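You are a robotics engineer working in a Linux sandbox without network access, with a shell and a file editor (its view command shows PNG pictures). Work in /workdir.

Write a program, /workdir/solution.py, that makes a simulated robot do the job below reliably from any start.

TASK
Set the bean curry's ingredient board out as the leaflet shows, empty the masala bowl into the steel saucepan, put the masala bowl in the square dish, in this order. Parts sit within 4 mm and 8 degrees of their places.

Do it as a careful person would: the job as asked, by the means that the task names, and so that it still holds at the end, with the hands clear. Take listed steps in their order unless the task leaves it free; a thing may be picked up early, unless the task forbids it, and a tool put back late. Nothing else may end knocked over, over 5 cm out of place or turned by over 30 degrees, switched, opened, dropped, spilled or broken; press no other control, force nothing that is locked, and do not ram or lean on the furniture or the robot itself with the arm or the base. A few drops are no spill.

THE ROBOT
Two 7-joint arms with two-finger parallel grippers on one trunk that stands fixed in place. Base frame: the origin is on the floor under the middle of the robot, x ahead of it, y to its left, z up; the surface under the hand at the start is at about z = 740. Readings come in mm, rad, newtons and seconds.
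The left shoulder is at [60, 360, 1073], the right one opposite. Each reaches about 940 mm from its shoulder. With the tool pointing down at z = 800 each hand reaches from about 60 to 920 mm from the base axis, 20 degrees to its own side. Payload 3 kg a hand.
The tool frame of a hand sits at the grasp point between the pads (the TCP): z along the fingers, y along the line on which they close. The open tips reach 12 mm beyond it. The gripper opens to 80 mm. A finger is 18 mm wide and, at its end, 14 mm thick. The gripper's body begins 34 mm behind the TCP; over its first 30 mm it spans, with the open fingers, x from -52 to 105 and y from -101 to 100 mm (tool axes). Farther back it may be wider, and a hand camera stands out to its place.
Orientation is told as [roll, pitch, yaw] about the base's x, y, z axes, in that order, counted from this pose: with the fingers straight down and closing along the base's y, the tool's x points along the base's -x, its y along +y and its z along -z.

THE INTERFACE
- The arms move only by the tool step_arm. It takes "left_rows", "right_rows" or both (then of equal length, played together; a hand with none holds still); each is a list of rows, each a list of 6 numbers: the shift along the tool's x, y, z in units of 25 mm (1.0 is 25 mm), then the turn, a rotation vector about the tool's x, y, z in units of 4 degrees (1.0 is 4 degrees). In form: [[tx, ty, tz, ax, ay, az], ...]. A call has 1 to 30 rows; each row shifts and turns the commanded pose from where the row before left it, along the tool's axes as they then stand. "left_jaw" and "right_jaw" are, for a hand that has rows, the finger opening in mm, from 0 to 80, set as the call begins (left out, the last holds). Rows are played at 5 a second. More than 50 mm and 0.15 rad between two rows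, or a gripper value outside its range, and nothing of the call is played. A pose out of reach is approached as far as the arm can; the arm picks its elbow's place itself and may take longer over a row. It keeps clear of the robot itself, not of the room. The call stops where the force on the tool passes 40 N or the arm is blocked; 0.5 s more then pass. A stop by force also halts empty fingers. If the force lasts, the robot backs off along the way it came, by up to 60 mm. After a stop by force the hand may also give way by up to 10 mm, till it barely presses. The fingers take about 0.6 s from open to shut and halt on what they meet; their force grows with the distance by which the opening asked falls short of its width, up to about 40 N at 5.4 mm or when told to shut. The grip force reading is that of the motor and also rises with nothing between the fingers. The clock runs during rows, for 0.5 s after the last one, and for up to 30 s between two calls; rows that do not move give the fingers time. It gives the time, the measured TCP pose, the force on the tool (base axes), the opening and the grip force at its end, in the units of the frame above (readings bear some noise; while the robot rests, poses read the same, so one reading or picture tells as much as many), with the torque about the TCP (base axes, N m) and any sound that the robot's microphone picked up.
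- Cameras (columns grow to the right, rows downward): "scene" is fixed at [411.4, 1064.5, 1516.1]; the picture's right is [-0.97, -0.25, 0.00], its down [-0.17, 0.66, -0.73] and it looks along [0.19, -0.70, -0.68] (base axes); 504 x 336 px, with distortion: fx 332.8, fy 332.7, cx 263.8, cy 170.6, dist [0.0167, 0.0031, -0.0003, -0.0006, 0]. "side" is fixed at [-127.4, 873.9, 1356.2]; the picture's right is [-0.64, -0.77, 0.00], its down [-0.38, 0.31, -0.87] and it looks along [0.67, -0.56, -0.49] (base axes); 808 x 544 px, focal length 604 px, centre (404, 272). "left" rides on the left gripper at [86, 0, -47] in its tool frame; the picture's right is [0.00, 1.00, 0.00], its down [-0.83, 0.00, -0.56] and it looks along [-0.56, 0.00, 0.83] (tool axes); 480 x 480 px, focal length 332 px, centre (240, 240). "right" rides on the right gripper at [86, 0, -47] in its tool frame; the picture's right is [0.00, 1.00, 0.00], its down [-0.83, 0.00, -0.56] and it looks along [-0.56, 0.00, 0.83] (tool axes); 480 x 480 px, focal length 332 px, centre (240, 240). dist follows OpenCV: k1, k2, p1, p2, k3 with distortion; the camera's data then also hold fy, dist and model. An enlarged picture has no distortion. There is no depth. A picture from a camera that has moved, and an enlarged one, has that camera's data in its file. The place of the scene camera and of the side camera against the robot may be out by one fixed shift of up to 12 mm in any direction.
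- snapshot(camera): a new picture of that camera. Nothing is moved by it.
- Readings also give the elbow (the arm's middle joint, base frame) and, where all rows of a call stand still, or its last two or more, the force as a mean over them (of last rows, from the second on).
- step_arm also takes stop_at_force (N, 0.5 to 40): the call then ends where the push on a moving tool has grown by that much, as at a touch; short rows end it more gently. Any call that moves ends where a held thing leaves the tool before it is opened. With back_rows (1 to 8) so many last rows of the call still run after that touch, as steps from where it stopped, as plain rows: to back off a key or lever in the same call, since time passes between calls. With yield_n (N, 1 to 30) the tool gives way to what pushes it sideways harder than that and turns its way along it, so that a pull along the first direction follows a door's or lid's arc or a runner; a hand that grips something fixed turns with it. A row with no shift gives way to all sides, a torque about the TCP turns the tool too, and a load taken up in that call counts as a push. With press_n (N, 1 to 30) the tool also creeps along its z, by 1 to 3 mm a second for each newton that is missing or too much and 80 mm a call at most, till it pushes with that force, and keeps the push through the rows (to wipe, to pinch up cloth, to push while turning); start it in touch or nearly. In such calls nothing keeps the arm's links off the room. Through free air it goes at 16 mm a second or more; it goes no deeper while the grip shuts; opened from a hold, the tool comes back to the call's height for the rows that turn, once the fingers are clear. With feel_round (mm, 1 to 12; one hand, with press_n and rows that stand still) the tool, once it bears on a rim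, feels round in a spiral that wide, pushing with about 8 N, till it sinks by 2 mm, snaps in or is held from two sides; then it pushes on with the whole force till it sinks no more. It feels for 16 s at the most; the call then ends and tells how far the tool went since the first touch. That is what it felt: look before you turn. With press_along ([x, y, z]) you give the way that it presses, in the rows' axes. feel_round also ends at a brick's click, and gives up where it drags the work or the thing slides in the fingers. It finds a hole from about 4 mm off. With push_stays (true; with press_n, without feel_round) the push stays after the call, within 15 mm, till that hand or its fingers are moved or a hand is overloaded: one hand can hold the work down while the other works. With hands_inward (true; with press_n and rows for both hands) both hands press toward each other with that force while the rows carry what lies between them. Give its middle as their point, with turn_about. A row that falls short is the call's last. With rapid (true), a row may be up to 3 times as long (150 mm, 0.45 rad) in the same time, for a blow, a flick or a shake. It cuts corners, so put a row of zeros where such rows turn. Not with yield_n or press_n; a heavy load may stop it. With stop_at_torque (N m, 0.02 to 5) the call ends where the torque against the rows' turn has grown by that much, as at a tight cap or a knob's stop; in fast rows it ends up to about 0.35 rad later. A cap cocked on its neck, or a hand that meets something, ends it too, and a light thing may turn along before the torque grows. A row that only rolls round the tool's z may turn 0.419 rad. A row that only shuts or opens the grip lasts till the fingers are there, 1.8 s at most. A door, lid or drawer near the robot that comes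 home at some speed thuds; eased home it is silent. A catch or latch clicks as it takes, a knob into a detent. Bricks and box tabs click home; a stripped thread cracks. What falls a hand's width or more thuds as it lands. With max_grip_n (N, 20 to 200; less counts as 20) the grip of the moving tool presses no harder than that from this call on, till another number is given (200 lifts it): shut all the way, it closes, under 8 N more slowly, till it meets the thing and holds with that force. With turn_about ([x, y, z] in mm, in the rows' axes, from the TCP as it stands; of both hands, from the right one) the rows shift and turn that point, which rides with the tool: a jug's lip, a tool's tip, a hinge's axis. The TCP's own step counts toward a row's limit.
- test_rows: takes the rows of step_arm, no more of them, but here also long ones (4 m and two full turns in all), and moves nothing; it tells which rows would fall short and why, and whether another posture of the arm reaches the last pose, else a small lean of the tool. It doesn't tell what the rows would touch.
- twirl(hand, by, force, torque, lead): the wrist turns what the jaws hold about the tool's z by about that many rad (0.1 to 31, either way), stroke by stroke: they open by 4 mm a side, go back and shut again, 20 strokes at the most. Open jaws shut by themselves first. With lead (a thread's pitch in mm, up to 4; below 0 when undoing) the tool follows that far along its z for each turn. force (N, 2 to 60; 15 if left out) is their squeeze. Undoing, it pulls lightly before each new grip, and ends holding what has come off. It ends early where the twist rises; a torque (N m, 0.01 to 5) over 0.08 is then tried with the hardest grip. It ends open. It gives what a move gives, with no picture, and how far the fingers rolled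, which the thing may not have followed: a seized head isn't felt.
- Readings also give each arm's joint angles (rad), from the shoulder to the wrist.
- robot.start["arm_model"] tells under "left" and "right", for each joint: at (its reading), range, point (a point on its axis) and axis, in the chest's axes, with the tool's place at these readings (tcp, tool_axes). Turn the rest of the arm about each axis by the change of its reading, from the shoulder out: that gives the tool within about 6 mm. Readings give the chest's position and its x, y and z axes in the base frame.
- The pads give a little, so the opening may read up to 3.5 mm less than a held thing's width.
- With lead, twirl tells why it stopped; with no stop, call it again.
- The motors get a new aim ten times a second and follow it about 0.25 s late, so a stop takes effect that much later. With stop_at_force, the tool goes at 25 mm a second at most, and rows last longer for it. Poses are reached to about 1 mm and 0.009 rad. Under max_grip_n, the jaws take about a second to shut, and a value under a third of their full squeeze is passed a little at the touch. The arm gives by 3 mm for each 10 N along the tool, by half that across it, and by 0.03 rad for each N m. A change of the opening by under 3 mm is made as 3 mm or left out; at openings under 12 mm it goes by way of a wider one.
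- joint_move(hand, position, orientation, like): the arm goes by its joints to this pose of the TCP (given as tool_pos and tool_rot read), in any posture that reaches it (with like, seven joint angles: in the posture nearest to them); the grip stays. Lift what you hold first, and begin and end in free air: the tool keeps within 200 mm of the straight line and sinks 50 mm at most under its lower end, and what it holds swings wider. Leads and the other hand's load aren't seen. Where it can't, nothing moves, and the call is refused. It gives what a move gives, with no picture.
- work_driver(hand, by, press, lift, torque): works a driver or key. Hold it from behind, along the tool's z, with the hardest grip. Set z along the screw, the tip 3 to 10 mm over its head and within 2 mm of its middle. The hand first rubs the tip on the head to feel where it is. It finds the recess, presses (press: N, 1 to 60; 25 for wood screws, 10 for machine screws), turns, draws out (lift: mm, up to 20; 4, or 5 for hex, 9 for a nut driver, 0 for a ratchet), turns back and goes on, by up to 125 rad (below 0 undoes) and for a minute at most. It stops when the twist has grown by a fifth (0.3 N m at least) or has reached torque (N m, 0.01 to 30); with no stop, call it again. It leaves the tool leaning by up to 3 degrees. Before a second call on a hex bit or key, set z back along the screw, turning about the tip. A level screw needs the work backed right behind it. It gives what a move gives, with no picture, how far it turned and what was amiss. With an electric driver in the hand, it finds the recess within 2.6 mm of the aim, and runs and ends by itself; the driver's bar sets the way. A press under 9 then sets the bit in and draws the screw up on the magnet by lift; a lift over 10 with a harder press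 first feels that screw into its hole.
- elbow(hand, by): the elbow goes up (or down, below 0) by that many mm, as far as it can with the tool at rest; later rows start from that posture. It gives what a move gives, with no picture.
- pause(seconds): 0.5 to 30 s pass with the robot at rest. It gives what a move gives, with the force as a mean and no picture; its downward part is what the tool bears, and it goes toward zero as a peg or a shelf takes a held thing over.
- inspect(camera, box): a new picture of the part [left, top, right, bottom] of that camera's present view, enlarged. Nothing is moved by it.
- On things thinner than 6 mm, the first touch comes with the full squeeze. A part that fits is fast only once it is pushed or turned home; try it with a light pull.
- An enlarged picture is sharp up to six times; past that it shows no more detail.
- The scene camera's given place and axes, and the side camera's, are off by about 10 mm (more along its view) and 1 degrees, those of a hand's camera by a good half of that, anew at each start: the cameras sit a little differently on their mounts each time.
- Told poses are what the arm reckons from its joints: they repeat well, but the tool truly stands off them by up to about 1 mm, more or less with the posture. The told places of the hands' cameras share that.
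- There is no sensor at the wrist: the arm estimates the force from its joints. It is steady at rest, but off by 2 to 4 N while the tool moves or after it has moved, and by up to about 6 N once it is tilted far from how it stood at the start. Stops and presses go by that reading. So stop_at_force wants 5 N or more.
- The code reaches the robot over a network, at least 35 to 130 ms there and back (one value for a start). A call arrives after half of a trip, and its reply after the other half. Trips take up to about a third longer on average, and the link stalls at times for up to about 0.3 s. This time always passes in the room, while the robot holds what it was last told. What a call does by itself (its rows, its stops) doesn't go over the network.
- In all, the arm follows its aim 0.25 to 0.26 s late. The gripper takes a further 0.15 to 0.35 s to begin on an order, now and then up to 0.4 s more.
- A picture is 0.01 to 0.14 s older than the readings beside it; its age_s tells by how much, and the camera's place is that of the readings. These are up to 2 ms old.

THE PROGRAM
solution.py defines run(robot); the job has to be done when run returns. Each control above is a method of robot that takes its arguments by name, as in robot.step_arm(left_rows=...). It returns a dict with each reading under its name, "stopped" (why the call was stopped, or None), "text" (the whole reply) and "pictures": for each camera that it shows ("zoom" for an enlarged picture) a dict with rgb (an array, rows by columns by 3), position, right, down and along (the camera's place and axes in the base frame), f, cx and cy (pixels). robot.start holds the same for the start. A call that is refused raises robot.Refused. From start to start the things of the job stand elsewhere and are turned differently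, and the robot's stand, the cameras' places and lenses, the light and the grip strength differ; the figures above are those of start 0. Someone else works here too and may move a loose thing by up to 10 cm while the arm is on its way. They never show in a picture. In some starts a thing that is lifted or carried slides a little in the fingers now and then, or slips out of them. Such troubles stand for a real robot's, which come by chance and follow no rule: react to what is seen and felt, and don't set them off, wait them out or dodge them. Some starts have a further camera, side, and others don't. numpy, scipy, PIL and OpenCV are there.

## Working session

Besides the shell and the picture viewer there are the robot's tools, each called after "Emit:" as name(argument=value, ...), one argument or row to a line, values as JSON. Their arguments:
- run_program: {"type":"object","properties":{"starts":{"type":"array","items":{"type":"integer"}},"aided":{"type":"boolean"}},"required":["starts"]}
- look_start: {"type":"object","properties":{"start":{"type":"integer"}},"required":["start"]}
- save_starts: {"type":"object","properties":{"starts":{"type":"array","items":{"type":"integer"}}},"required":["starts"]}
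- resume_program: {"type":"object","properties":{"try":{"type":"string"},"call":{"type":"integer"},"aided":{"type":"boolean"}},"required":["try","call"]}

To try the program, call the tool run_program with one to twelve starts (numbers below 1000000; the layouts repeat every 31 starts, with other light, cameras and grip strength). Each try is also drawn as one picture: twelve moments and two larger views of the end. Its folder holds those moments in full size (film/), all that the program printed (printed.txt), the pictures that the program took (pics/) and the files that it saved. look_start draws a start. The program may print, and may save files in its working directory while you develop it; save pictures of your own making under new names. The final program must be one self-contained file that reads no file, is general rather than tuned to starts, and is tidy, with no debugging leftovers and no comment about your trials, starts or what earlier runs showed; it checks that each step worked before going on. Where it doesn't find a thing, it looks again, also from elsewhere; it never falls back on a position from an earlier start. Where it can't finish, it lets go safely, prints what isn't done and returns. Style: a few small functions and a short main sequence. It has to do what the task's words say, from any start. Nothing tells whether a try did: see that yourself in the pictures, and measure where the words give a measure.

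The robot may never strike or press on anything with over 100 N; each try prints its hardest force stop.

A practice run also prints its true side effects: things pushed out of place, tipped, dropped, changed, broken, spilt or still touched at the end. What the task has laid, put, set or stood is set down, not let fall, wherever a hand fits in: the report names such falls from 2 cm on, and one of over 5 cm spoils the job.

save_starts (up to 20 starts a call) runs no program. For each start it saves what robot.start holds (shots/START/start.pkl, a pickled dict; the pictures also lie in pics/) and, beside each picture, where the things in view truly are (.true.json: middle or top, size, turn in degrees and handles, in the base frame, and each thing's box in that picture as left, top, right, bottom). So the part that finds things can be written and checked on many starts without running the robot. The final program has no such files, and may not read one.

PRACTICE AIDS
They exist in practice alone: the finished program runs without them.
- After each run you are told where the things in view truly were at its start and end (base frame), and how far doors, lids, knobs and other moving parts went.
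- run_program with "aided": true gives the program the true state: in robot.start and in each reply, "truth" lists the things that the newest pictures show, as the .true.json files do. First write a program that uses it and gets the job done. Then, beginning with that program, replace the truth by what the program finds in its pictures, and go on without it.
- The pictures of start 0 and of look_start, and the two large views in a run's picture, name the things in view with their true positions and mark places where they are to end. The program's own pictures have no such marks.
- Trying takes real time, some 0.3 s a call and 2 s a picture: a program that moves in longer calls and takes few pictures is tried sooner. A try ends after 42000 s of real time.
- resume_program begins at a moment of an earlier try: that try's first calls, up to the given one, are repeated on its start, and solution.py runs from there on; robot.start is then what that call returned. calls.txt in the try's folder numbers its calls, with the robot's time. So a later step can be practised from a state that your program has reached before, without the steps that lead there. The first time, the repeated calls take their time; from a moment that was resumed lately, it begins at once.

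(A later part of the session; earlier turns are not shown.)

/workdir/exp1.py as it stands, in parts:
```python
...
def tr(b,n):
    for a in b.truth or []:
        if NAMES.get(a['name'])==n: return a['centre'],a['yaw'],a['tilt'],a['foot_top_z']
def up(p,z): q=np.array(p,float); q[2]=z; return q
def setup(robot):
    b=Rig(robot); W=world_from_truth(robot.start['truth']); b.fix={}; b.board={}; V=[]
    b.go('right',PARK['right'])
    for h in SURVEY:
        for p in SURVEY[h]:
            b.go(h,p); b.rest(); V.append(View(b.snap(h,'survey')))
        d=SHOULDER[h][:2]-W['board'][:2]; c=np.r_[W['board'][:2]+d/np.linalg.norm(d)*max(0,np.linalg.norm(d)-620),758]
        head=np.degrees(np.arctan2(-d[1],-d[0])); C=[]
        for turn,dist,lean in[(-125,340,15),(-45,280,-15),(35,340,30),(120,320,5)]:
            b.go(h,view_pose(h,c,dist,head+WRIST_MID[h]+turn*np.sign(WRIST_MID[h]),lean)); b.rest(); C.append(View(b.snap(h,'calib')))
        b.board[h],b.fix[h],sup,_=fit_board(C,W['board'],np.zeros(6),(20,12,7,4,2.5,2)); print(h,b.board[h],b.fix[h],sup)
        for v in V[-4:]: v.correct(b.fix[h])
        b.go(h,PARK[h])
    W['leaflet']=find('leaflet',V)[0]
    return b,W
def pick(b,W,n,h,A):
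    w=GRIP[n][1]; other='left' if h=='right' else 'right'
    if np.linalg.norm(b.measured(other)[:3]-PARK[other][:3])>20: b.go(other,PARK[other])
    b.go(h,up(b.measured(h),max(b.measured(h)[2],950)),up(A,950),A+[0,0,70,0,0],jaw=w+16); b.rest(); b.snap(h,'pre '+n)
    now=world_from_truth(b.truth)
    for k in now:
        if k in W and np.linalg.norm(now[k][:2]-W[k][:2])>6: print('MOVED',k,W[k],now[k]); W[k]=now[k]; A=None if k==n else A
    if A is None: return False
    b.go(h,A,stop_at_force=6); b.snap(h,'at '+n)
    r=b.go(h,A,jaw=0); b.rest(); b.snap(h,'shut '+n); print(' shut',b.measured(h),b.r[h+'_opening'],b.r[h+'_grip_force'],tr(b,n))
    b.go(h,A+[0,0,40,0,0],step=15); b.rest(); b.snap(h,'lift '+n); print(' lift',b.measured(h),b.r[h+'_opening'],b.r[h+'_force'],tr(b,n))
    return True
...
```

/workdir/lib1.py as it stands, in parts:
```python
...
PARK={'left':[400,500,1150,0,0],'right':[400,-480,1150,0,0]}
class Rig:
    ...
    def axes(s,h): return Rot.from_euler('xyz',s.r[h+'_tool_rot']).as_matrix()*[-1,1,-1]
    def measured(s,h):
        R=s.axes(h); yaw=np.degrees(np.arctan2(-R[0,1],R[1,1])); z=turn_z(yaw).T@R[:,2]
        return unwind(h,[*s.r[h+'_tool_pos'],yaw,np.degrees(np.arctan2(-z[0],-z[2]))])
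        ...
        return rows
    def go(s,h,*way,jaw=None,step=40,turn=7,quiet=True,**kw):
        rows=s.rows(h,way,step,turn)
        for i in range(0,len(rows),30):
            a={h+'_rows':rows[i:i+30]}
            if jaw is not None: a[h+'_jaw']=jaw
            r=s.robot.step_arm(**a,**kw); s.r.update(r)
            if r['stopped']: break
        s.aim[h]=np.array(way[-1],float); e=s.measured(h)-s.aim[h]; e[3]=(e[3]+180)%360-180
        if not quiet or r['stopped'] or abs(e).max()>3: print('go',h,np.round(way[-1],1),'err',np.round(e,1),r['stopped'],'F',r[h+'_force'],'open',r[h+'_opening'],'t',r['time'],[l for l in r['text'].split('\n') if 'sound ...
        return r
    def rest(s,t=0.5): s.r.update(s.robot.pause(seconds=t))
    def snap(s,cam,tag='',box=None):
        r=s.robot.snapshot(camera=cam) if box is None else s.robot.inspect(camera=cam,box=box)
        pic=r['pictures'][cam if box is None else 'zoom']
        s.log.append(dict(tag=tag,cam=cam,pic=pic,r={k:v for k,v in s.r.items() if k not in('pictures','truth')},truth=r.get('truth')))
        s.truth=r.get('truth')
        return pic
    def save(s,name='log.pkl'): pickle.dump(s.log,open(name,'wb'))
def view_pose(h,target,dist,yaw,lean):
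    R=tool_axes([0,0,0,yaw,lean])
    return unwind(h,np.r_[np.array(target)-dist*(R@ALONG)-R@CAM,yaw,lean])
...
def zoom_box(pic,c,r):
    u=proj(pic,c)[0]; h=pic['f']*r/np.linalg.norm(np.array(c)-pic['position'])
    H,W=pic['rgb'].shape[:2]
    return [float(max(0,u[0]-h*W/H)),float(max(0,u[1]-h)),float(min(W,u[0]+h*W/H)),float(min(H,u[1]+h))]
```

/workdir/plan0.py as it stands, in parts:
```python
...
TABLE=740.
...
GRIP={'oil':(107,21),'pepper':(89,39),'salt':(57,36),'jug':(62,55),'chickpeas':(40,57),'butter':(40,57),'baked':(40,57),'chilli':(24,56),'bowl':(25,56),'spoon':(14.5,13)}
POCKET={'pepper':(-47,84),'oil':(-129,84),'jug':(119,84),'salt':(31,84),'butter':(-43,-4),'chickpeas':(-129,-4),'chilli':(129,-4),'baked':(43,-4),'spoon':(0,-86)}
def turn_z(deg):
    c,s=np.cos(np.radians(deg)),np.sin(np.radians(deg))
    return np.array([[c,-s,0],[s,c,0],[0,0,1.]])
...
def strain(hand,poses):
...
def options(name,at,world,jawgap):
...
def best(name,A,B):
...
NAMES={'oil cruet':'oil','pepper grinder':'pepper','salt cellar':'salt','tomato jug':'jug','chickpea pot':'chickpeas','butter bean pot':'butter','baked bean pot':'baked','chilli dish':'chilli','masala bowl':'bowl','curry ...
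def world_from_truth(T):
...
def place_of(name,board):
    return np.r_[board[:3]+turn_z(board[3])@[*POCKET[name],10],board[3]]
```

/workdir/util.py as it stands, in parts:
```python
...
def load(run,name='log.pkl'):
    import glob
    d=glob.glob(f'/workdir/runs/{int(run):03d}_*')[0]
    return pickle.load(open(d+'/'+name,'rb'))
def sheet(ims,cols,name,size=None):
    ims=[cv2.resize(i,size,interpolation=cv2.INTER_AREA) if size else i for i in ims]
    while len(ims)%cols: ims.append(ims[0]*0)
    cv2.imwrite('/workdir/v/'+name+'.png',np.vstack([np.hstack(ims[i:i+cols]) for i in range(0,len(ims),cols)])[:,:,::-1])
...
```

Emit:
run_program(
  starts=[8,20],
  aided=true,
)

```text
start 8: the program ran to its end; ended at 82 s after 59 calls; force stops 0; side effects: none; picture: runs/009_start8/film.png
truly, at the start (base frame, mm): ingredient board middle [676.0, -61.0, 749.0], turned -89.0 degrees; curry spoon middle [688.0, 170.0, 747.0], turned -3.0 degrees; oil cruet middle [857.0, 412.0, 797.0], turned -77.0 degrees; pepper grinder middle [888.0, 194.0, 795.0], turned -134.0 degrees; salt cellar middle [866.0, 19.0, 776.0], turned -168.0 degrees; tomato jug middle [898.0, -89.0, 778.0], turned -160.0 degrees; chickpea pot middle [688.0, 462.0, 765.0], turned -36.0 degrees; butter bean pot middle [542.0, 257.0, 765.0], turned -9.0 degrees; baked bean pot middle [836.0, 302.0, 765.0], turned -4.0 degrees; chilli dish middle [681.0, 328.0, 755.0], turned -15.0 degrees; masala bowl middle [553.0, -346.0, 757.0], turned -113.0 degrees; steel saucepan middle [864.0, -492.0, 788.0], turned -74.0 degrees; saucer top [565.0, -466.0, 744.0], turned -96.0 degrees
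truly, at the end (base frame, mm): ingredient board middle [676.0, -61.0, 749.0], turned -89.0 degrees; curry spoon middle [688.0, 170.0, 747.0], turned -3.0 degrees; oil cruet middle [857.0, 412.0, 797.0], turned -77.0 degrees; pepper grinder middle [888.0, 194.0, 795.0], turned -134.0 degrees; salt cellar middle [866.0, 19.0, 776.0], turned -168.0 degrees; tomato jug middle [898.0, -89.0, 778.0], turned -160.0 degrees; chickpea pot middle [688.0, 462.0, 765.0], turned -36.0 degrees; butter bean pot middle [542.0, 257.0, 765.0], turned -9.0 degrees; baked bean pot middle [836.0, 302.0, 765.0], turned -4.0 degrees; chilli dish middle [681.0, 328.0, 755.0], turned -15.0 degrees; masala bowl middle [577.0, -468.0, 761.0], turned -114.0 degrees; steel saucepan middle [864.0, -492.0, 788.0], turned -74.0 degrees; saucer top [565.0, -466.0, 744.0], turned -96.0 degrees; square dish middle [565.0, -466.0, 746.0], turned -96.0 degrees; cork mat middle [784.0, -366.0, 744.0], turned -79.0 degrees
 775.0]} (array([   1.,   38.,   -5.,  112.,   20.,   64., -168.]), array([ 319., -361., 1272.]), array([ 585., -388.,  984.]))
go right [ 853.6 -442.5  915.   119.9  -35. ] err [-87.   28.6  14.4   8.9  -0.2] None F [2.3, 0.0, -1.2] open 56.3 t 18.9 ['right hand out of reach, approached as far as the arm can: row 10 (row 10: the arm is stretched; short by 13.0 mm and 0.017 rad)']
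(array([ -11.,   71.,   -2.,   25.,   25.,  111., -138.]), array([ 379., -425., 1097.]), array([ 762., -502., 1136.]))
45 (array([   6.,   56.,  -18.,   59.,    7.,   61., -127.]), array([ 366., -353., 1186.]), array([ 748., -402., 1110.])) [-0.4, -1.3, -0.5]
65 (array([  18.,   52.,  -29.,   75.,   -5.,   41., -114.]), array([ 352., -306., 1209.]), array([ 717., -365., 1076.])) [0.5, -1.0, 0.8]
80 (array([  28.,   56.,  -41.,   81.,  -15.,   33., -101.]), array([ 346., -267., 1200.]), array([ 700., -349., 1052.])) [1.2, -2.5, -0.4]
95 (array([ 38.,  65., -54.,  84., -23.,  28., -85.]), array([ 341., -223., 1166.]), array([ 690., -334., 1023.])) [-0.9, -1.2, 0.6]
110 (array([ 45.,  76., -66.,  84., -27.,  27., -71.]), array([ 334., -188., 1117.]), array([ 685., -317.,  997.])) [-0.8, -2.5, 0.3]
125 (array([ 49.,  88., -73.,  82., -32.,  32., -59.]), array([ 328., -173., 1062.]), array([ 686., -301.,  962.])) [0.2, -1.3, 0.5]
135 (array([ 49.,  92., -74.,  79., -40.,  39., -49.]), array([ 328., -176., 1039.]), array([ 689., -291.,  936.])) [0.9, -1.6, -0.4]
go right [ 853.6 -442.5  915.   119.9  -35. ] err [-0.8  0.1 -0.1  0.1 31.2] None F [2.0, 1.7, 1.2] open 56.3 t 42.8 ['right hand out of reach, approached as far as the arm can: row 16 (row 16: the arm is stretched; short by 1.0 mm and 0.07 rad)']
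{'centre': [854.0, -446.0, 908.0], 'yaw': -144.0, 'tilt': 31, 'foot_top_z': [876.0, 939.0]}
go right [ 565. -466.  784.  150.  -35.] err [286.5  23.9 131.  -30.   30.8] None F [-0.1, 0.1, 0.8] open 56.3 t 44.7 ['right hand out of reach, approached as far as the arm can: row 1 (row 1: the arm is stretched; short by 3.0 mm and 0.105 rad)']
go right [ 565. -466.  765.  150.  -35.] err [12.2 -0.9  3.5 -1.   1.2] stopped in row 17 (right hand): the force on the tool changed by as much as was asked; the commanded pose now lies on the row's line, as far along as the tool got F [1.6, -0.4, 0.9] open 56.3 t 69.4 []
{'centre': [864.0, -492.0, 788.0], 'yaw': -74.0, 'tilt': 6, 'foot_top_z': [723.0, 853.0]}
{'centre': [577.0, -468.0, 761.0], 'yaw': -114.0, 'tilt': 0, 'foot_top_z': [744.0, 779.0]}

start 20: the program ran to its end; ended at 63 s after 56 calls; force stops 0; side effects: none; picture: runs/009_start20/film.png
truly, at the start (base frame, mm): ingredient board middle [543.0, 24.0, 749.0], turned -85.0 degrees; curry spoon middle [562.0, 284.0, 747.0], turned -9.0 degrees; oil cruet middle [753.0, 243.0, 797.0], turned 128.0 degrees; pepper grinder middle [722.0, 92.0, 795.0], turned 106.0 degrees; salt cellar middle [743.0, 487.0, 776.0], turned 141.0 degrees; tomato jug middle [761.0, -33.0, 778.0], turned -64.0 degrees; chickpea pot middle [648.0, 375.0, 765.0], turned -165.0 degrees; butter bean pot middle [532.0, 378.0, 765.0], turned -109.0 degrees; baked bean pot middle [810.0, 353.0, 765.0], turned 157.0 degrees; chilli dish middle [488.0, 520.0, 755.0], turned -72.0 degrees; masala bowl middle [468.0, -251.0, 757.0], turned 111.0 degrees; steel saucepan middle [727.0, -399.0, 789.0], turned -99.0 degrees; saucer top [528.0, -421.0, 744.0], turned -126.0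 degrees; cork mat middle [698.0, -272.0, 744.0], turned -90.0 degrees
truly, at the end (base frame, mm): ingredient board middle [543.0, 24.0, 749.0], turned -85.0 degrees; curry spoon middle [562.0, 284.0, 747.0], turned -9.0 degrees; oil cruet middle [753.0, 243.0, 797.0], turned 128.0 degrees; pepper grinder middle [722.0, 92.0, 795.0], turned 106.0 degrees; salt cellar middle [743.0, 487.0, 776.0], turned 141.0 degrees; tomato jug middle [761.0, -33.0, 778.0], turned -64.0 degrees; chickpea pot middle [648.0, 375.0, 765.0], turned -165.0 degrees; butter bean pot middle [532.0, 378.0, 765.0], turned -109.0 degrees; baked bean pot middle [810.0, 353.0, 765.0], turned 157.0 degrees; chilli dish middle [488.0, 520.0, 755.0], turned -72.0 degrees; masala bowl middle [527.0, -421.0, 761.0], turned 111.0 degrees; steel saucepan middle [727.0, -400.0, 789.0], turned -99.0 degrees; saucer top [528.0, -421.0, 744.0], turned -126.0 degrees; square dish middle [528.0, -421.0, 746.0], turned -126.0 degrees; cork mat middle [698.0, -272.0, 744.0], turned -90.0 degrees
A [ 468. -251.  765.   70.  -35.] 40.96917906713841 10.0079875413727
56.8 28.9 {'centre': [468.0, -251.0, 757.0], 'yaw': 111.0, 'tilt': 0, 'foot_top_z': [740.0, 775.0]} (array([  33.,   23.,  -21.,  145.,  105.,   37., -155.]), array([ 241., -278., 1332.]), array([ 414., -288.,  980.]))
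(array([   7.,   54.,  -23.,   62.,   40.,   96., -145.]), array([ 362., -355., 1198.]), array([ 742., -424., 1127.]))
45 (array([  38.,   40.,  -42.,   99.,   24.,   47., -138.]), array([ 290., -249., 1277.]), array([ 640., -304., 1108.])) [0.5, 1.2, 1.4]
65 (array([  53.,   44.,  -53.,  109.,   14.,   28., -125.]), array([ 267., -195., 1264.]), array([ 599., -273., 1068.])) [0.4, -0.1, -0.9]
80 (array([  63.,   55.,  -62.,  112.,   10.,   19., -115.]), array([ 253., -144., 1224.]), array([ 579., -258., 1036.])) [-0.5, -0.5, -1.1]
95 (array([  71.,   71.,  -70.,  114.,   11.,   14., -105.]), array([ 234.,  -94., 1149.]), array([ 563., -246.,  998.])) [-1.6, -0.3, -0.1]
110 (array([ 76.,  88., -76., 115.,  12.,  14., -94.]), array([ 213.,  -72., 1063.]), array([ 554., -240.,  964.])) [-2.3, -1.1, 0.6]
125 (array([ 78.,  98., -79., 113., -10.,  18., -67.]), array([ 203.,  -73., 1011.]), array([ 557., -231.,  948.])) [-5.0, -2.2, 0.2]
135 (array([ 78.,  99., -78., 109., -30.,  27., -48.]), array([ 206.,  -75., 1009.]), array([ 566., -214.,  936.])) [-5.4, -2.5, -1.8]
{'centre': [746.0, -348.0, 908.0], 'yaw': 168.0, 'tilt': 1, 'foot_top_z': [890.0, 925.0]}
go right [ 528. -421.  765.   70.  -35.] err [ 0.2  0.2  3.4 -0.1 -0. ] stopped in row 7 (right hand): the force on the tool changed by as much as was asked; the commanded pose now lies on the row's line, as far along as the tool got F [-0.9, 0.8, 4.4] open 56.6 t 52.7 []
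{'centre': [727.0, -400.0, 789.0], 'yaw': -99.0, 'tilt': 8, 'foot_top_z': [719.0, 859.0]}
{'centre': [527.0, -421.0, 761.0], 'yaw': 111.0, 'tilt': 0, 'foot_top_z': [744.0, 779.0]}
```

```bash
cd /workdir; cat > /tmp/a.py <<'E'
import sys; sys.path.insert(0,'/workdir')
from util import *
L=pickle.load(open('runs/009_start20/log.pkl','rb'))
ims=[e['pic']['rgb'] for e in L if e['cam']=='right']
print([e['tag'] for e in L if e['cam']=='right'])
sheet(ims,5,'pour',(360,360))
E
python3 /tmp/a.py
```

```text
['pre', 'at', 'shut', 'over', 'tilt45', 'tilt65', 'tilt80', 'tilt95', 'tilt110', 'tilt125', 'tilt135', 'back', 'hover', 'pan', 'dish']
```

View /workdir/v/pour.png

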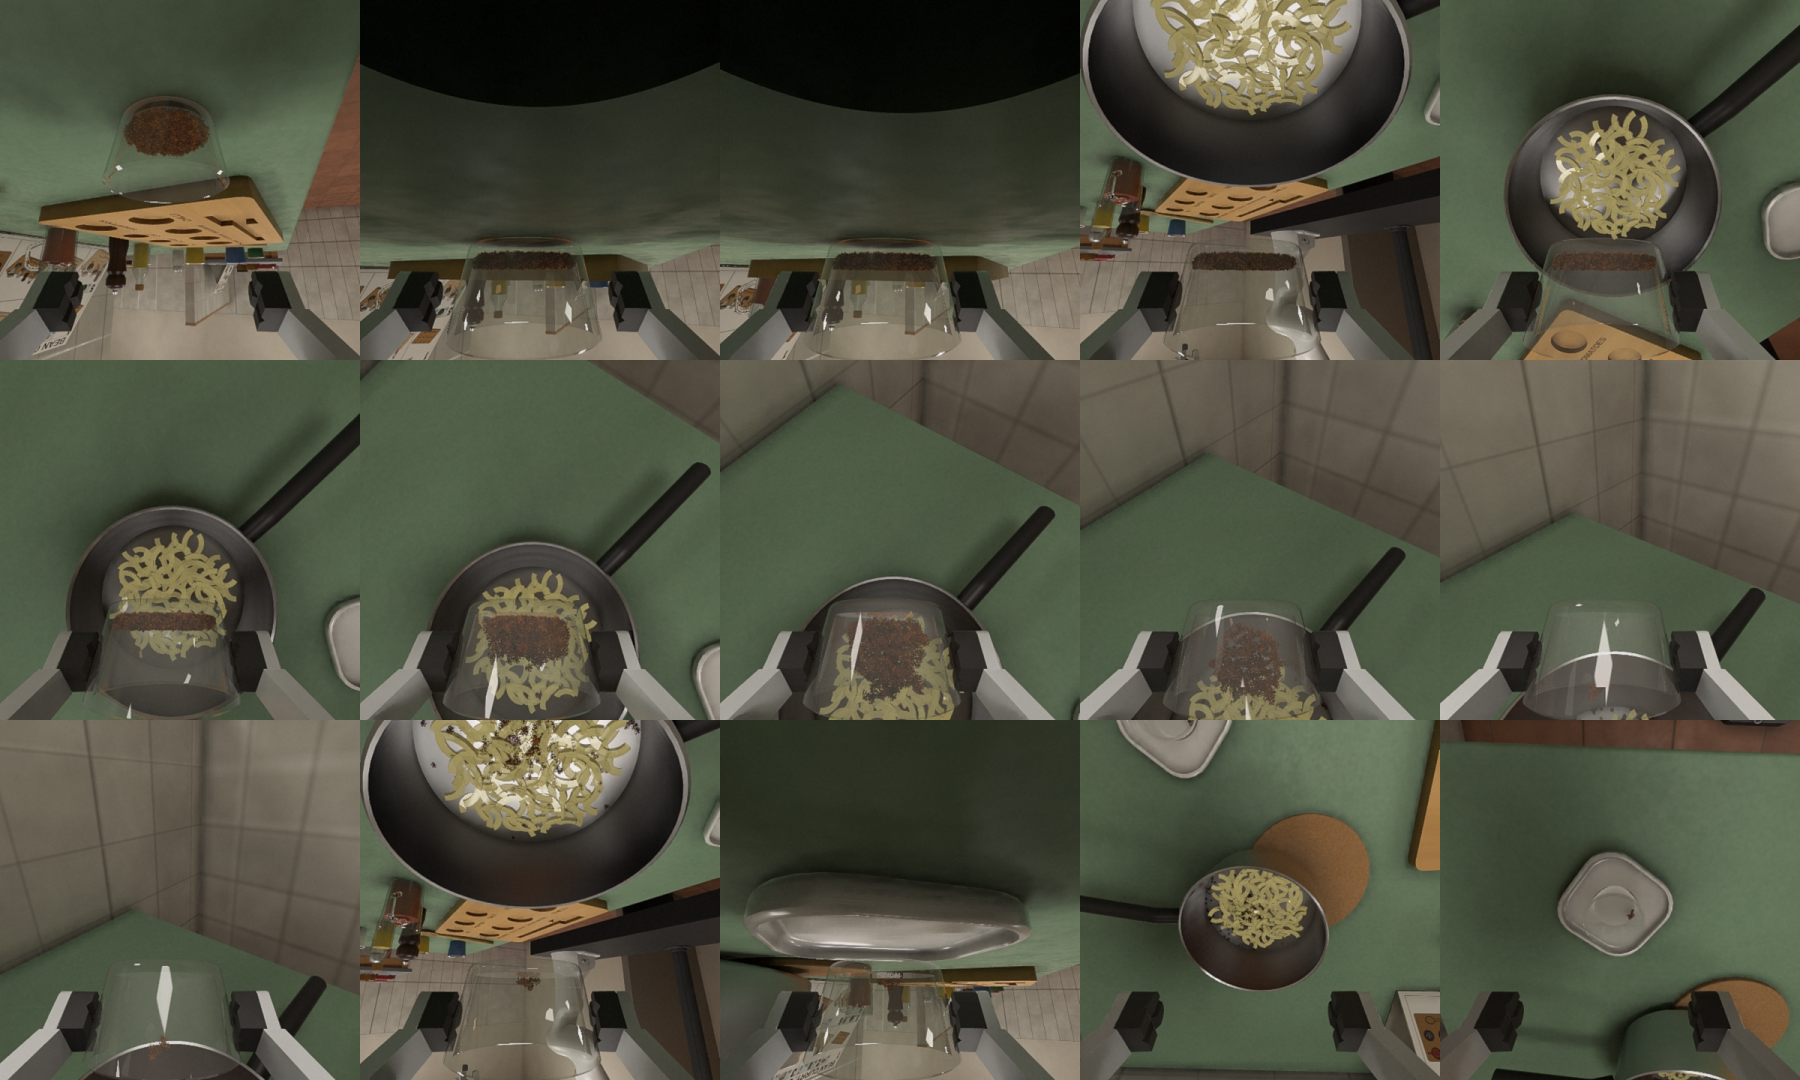

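```bash
cd /workdir
cat > /tmp/a.py <<'E'
import sys; sys.path.insert(0,'/workdir')
from util import *
L=pickle.load(open('runs/008_start0/log.pkl','rb'))
ims=[e['pic']['rgb'] for t in('pre','hover') for e in L if e['tag'].startswith(t)]
print([e['tag'] for t in('pre','hover') for e in L if e['tag'].startswith(t)])
sheet(ims,6,'grasp',(330,330))
E
python3 /tmp/a.py
```

```text
['pre pepper', 'pre oil', 'pre jug', 'pre salt', 'pre butter', 'pre chickpeas', 'pre chilli', 'pre baked', 'pre spoon', 'hover pepper', 'hover oil', 'hover jug', 'hover salt', 'hover butter', 'hover chickpeas', 'hover chilli', 'hover baked', 'hover spoon']
```

View /workdir/v/grasp.png

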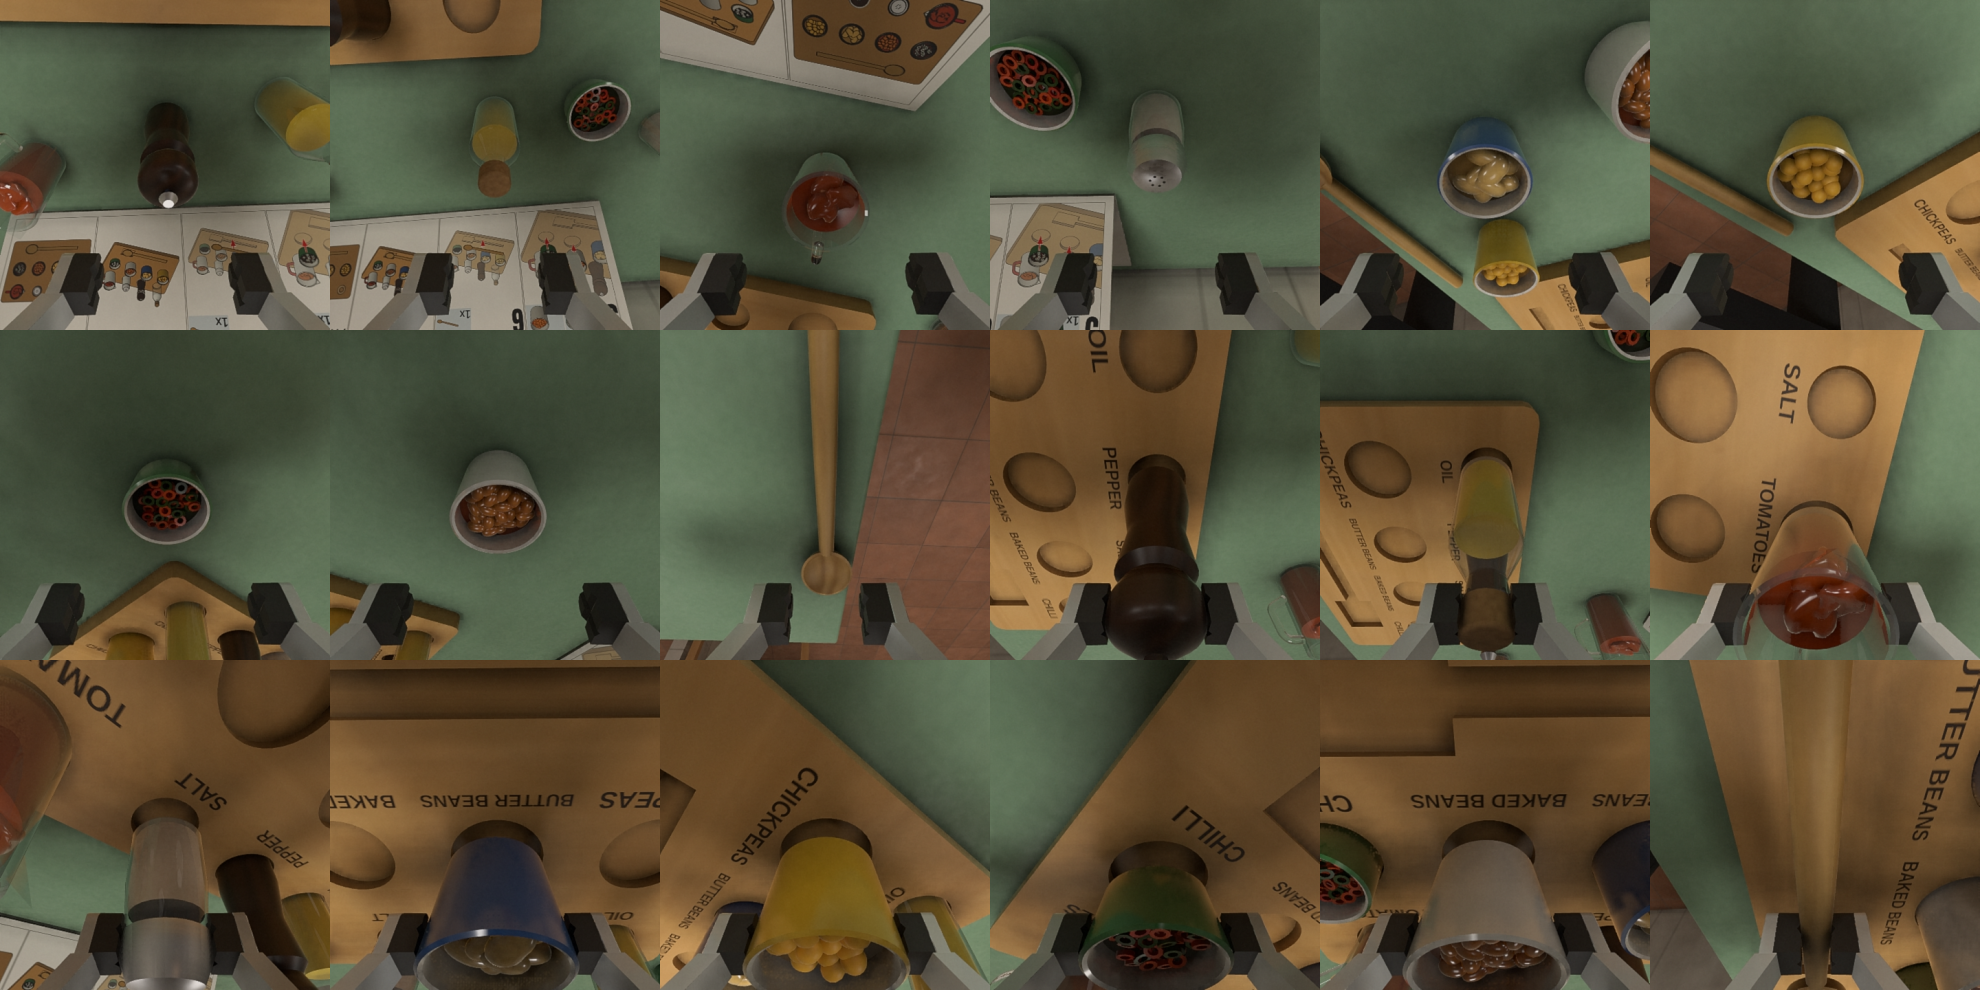

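```bash
cd /workdir; df -h . | tail -1; python3 - <<'E'
src=open('exp1.py').read()
head=src[:src.index('def pick(')]
body='''
GRIP.update(oil=(100,21),pepper=(86,39),salt=(47,37),jug=(56,54),chickpeas=(36,56),butter=(36,56),baked=(36,56))
def full(b,n):
    for a in b.truth or []:
        if NAMES.get(a['name'])==n: return a
def rel(b,h,n):
    a=full(b,n)
    if a is None: return None
    m=b.measured(h); c=turn_z(m[3]).T@(np.array(a['centre'])-m[:3])
    return np.r_[c,(a['yaw']-m[3])%360,a['tilt']]
def lookpose(h,c,near):
    P=np.array([view_pose(h,c,230,y,l) for y in range(0,360,15) for l in(34,25,15,5,-10,-20)])
    return P[np.argmin(strain(h,P)[0]+(34-P[:,4])/8+abs(P[:,3]-near)/60)]
def watch(b,W,tag):
    now=world_from_truth(b.truth); out=[]
    for k in now:
        if k in W and np.linalg.norm(now[k][:2]-W[k][:2])>6 and k!=b.held: print('MOVED at',tag,b.r['time'],k,W[k],now[k]); W[k]=now[k]; out.append(k)
    return out
def pick(b,W,n,h,A):
    w=GRIP[n][1]; other='left' if h=='right' else 'right'; b.held=None
    if np.linalg.norm(b.measured(other)[:3]-PARK[other][:3])>20: b.go(other,PARK[other])
    c=W[n][:3]+[0,0,30]; Lk=lookpose(h,c,A[3])
    b.go(h,up(b.measured(h),max(b.measured(h)[2],960)),up(Lk,max(Lk[2],960)),Lk,jaw=80); b.rest(); pic=b.snap(h,'look '+n)
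    if n in watch(b,W,'look '+n): return False
    if n=='jug': b.snap(h,'zoom '+n,zoom_box(pic,c,65))
    b.go(h,up(Lk,max(Lk[2],950)),up(A,950),A+[0,0,70,0,0],jaw=w+16); b.rest(); b.snap(h,'pre '+n)
    if n in watch(b,W,'pre '+n): return False
    b.go(h,A,stop_at_force=6); b.snap(h,'at '+n)
    if n in watch(b,W,'at '+n): b.go(h,A+[0,0,90,0,0]); return False
    b.go(h,A,A,jaw=w-8); b.rest(); b.snap(h,'shut '+n); b.ref=rel(b,h,n); b.held=n; b.w=b.r[h+'_opening']
    b.go(h,A+[0,0,40,0,0],step=15); b.rest(); b.snap(h,'lift '+n)
    return check(b,W,h,n,'lift')
def check(b,W,h,n,tag):
    now=rel(b,h,n); d=np.full(5,99.) if now is None else now-b.ref; d[3]=(d[3]+180)%360-180
    if abs(d).max()>2.6 or abs(b.r[h+'_opening']-b.w)>1: print('SLIP',tag,n,b.r['time'],d,'open',b.w,b.r[h+'_opening'],b.r[h+'_grip_force'],tr(b,n))
    if abs(d[:3]).max()>25:
        b.go(h,up(b.measured(h),960)); b.go(h,lookpose(h,np.array(full(b,n)['centre'] if full(b,n) else W[n][:3]),b.measured(h)[3]),jaw=80); b.rest(); b.snap(h,'lost '+n)
        if full(b,n): W[n]=world_from_truth(b.truth)[n]; b.down=full(b,n)['tilt']>20; print('LOST',tr(b,n))
        return False
    return True
def put(b,W,n,h,Bp,hz=170):
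    w=GRIP[n][1]; z=TABLE+hz+GRIP[n][0]-20
    b.go(h,up(b.measured(h),z),up(Bp,z),Bp+[0,0,20,0,0],step=30); b.rest(); b.snap(h,'hover '+n); watch(b,W,'hover '+n)
    if not check(b,W,h,n,'hover'): return False
    r=b.go(h,Bp-[0,0,3*(n!='spoon'),0,0],stop_at_force=5,step=3,mute=True); b.snap(h,'down '+n); dz=b.measured(h)[2]-Bp[2]
    if dz>3 and n!='spoon':
        R=b.axes(h)
        r=b.robot.step_arm(**{h+'_rows':[[0]*6]*10},press_n=6,feel_round=5,press_along=(R.T@[0,0,-1.]).tolist()); b.r.update(r)
        b.snap(h,'felt '+n); print(' felt',n,round(dz,1),b.measured(h)-Bp,r['stopped'][30:80],tr(b,n))
    p=b.measured(h); b.go(h,p,p,p,p,jaw=w+9); b.go(h,p+[0,0,80,0,0],step=20); b.rest(); b.snap(h,'after '+n)
    a=full(b,n)
    if not a or a['foot_top_z'][0]!=751 or a['tilt']>1: print(' BAD',n,tr(b,n))
    if n=='jug':
        c=place_of(n,W['board'])[:3]+[0,0,30]; b.go(h,up(p,960),lookpose(h,c,p[3]),jaw=80); b.rest(); pic=b.snap(h,'lookb jug'); b.snap(h,'zoomb jug',zoom_box(pic,c,65))
    return True
def run(robot):
    b,W=setup(robot)
    try:
      for n in POCKET:
        b.down=False
        for attempt in range(3):
            goal=place_of(n,W['board'])
            c,h,A,Bp,ga,gb=best(n,options(n,W[n],W,8),options(n,goal,W,4))
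            if c>1e9 or b.down: print('SKIP',n); break
            if pick(b,W,n,h,A):
                if put(b,W,n,h,Bp): W[n]=goal; break
      b.held=None; b.go('left',up(b.measured('left'),1000),PARK['left']); h='right'
      for n in('bowl','pan','dish'):
        Lk=lookpose(h,W[n][:3]+[0,0,90*(n=='pan')],0); b.go(h,up(b.measured(h),1050),Lk,jaw=80); b.rest(); b.snap(h,'look '+n); watch(b,W,'look '+n)
    finally: b.save()
'''
open('exp3.py','w').write(head.replace("print(h,b.board[h],b.fix[h],sup)","b.log[-1]['fix']=b.fix[h]")+body)
s=open('lib1.py').read()
s=s.replace("quiet=True,**kw","quiet=True,mute=False,**kw").replace("if not quiet or r['stopped'] or abs(e).max()>3: print('go',h,np.round(way[-1],1),'err',np.round(e,1),r['stopped'],","if not mute and (not quiet or r['stopped'] or abs(e).max()>3): print('go',h,np.round(way[-1]),'err',np.round(e),(r['stopped'] or '')[:70],")
open('lib1.py','w').write(s)
s=open('plan0.py').read().replace("[*POCKET[name],10]","[*POCKET[name],11]"); open('plan0.py','w').write(s)
E
cat plan0.py vis1.py lib1.py exp3.py > solution.py
```

```text
/dev/vda        252G  2.0G   80G   3% /
```

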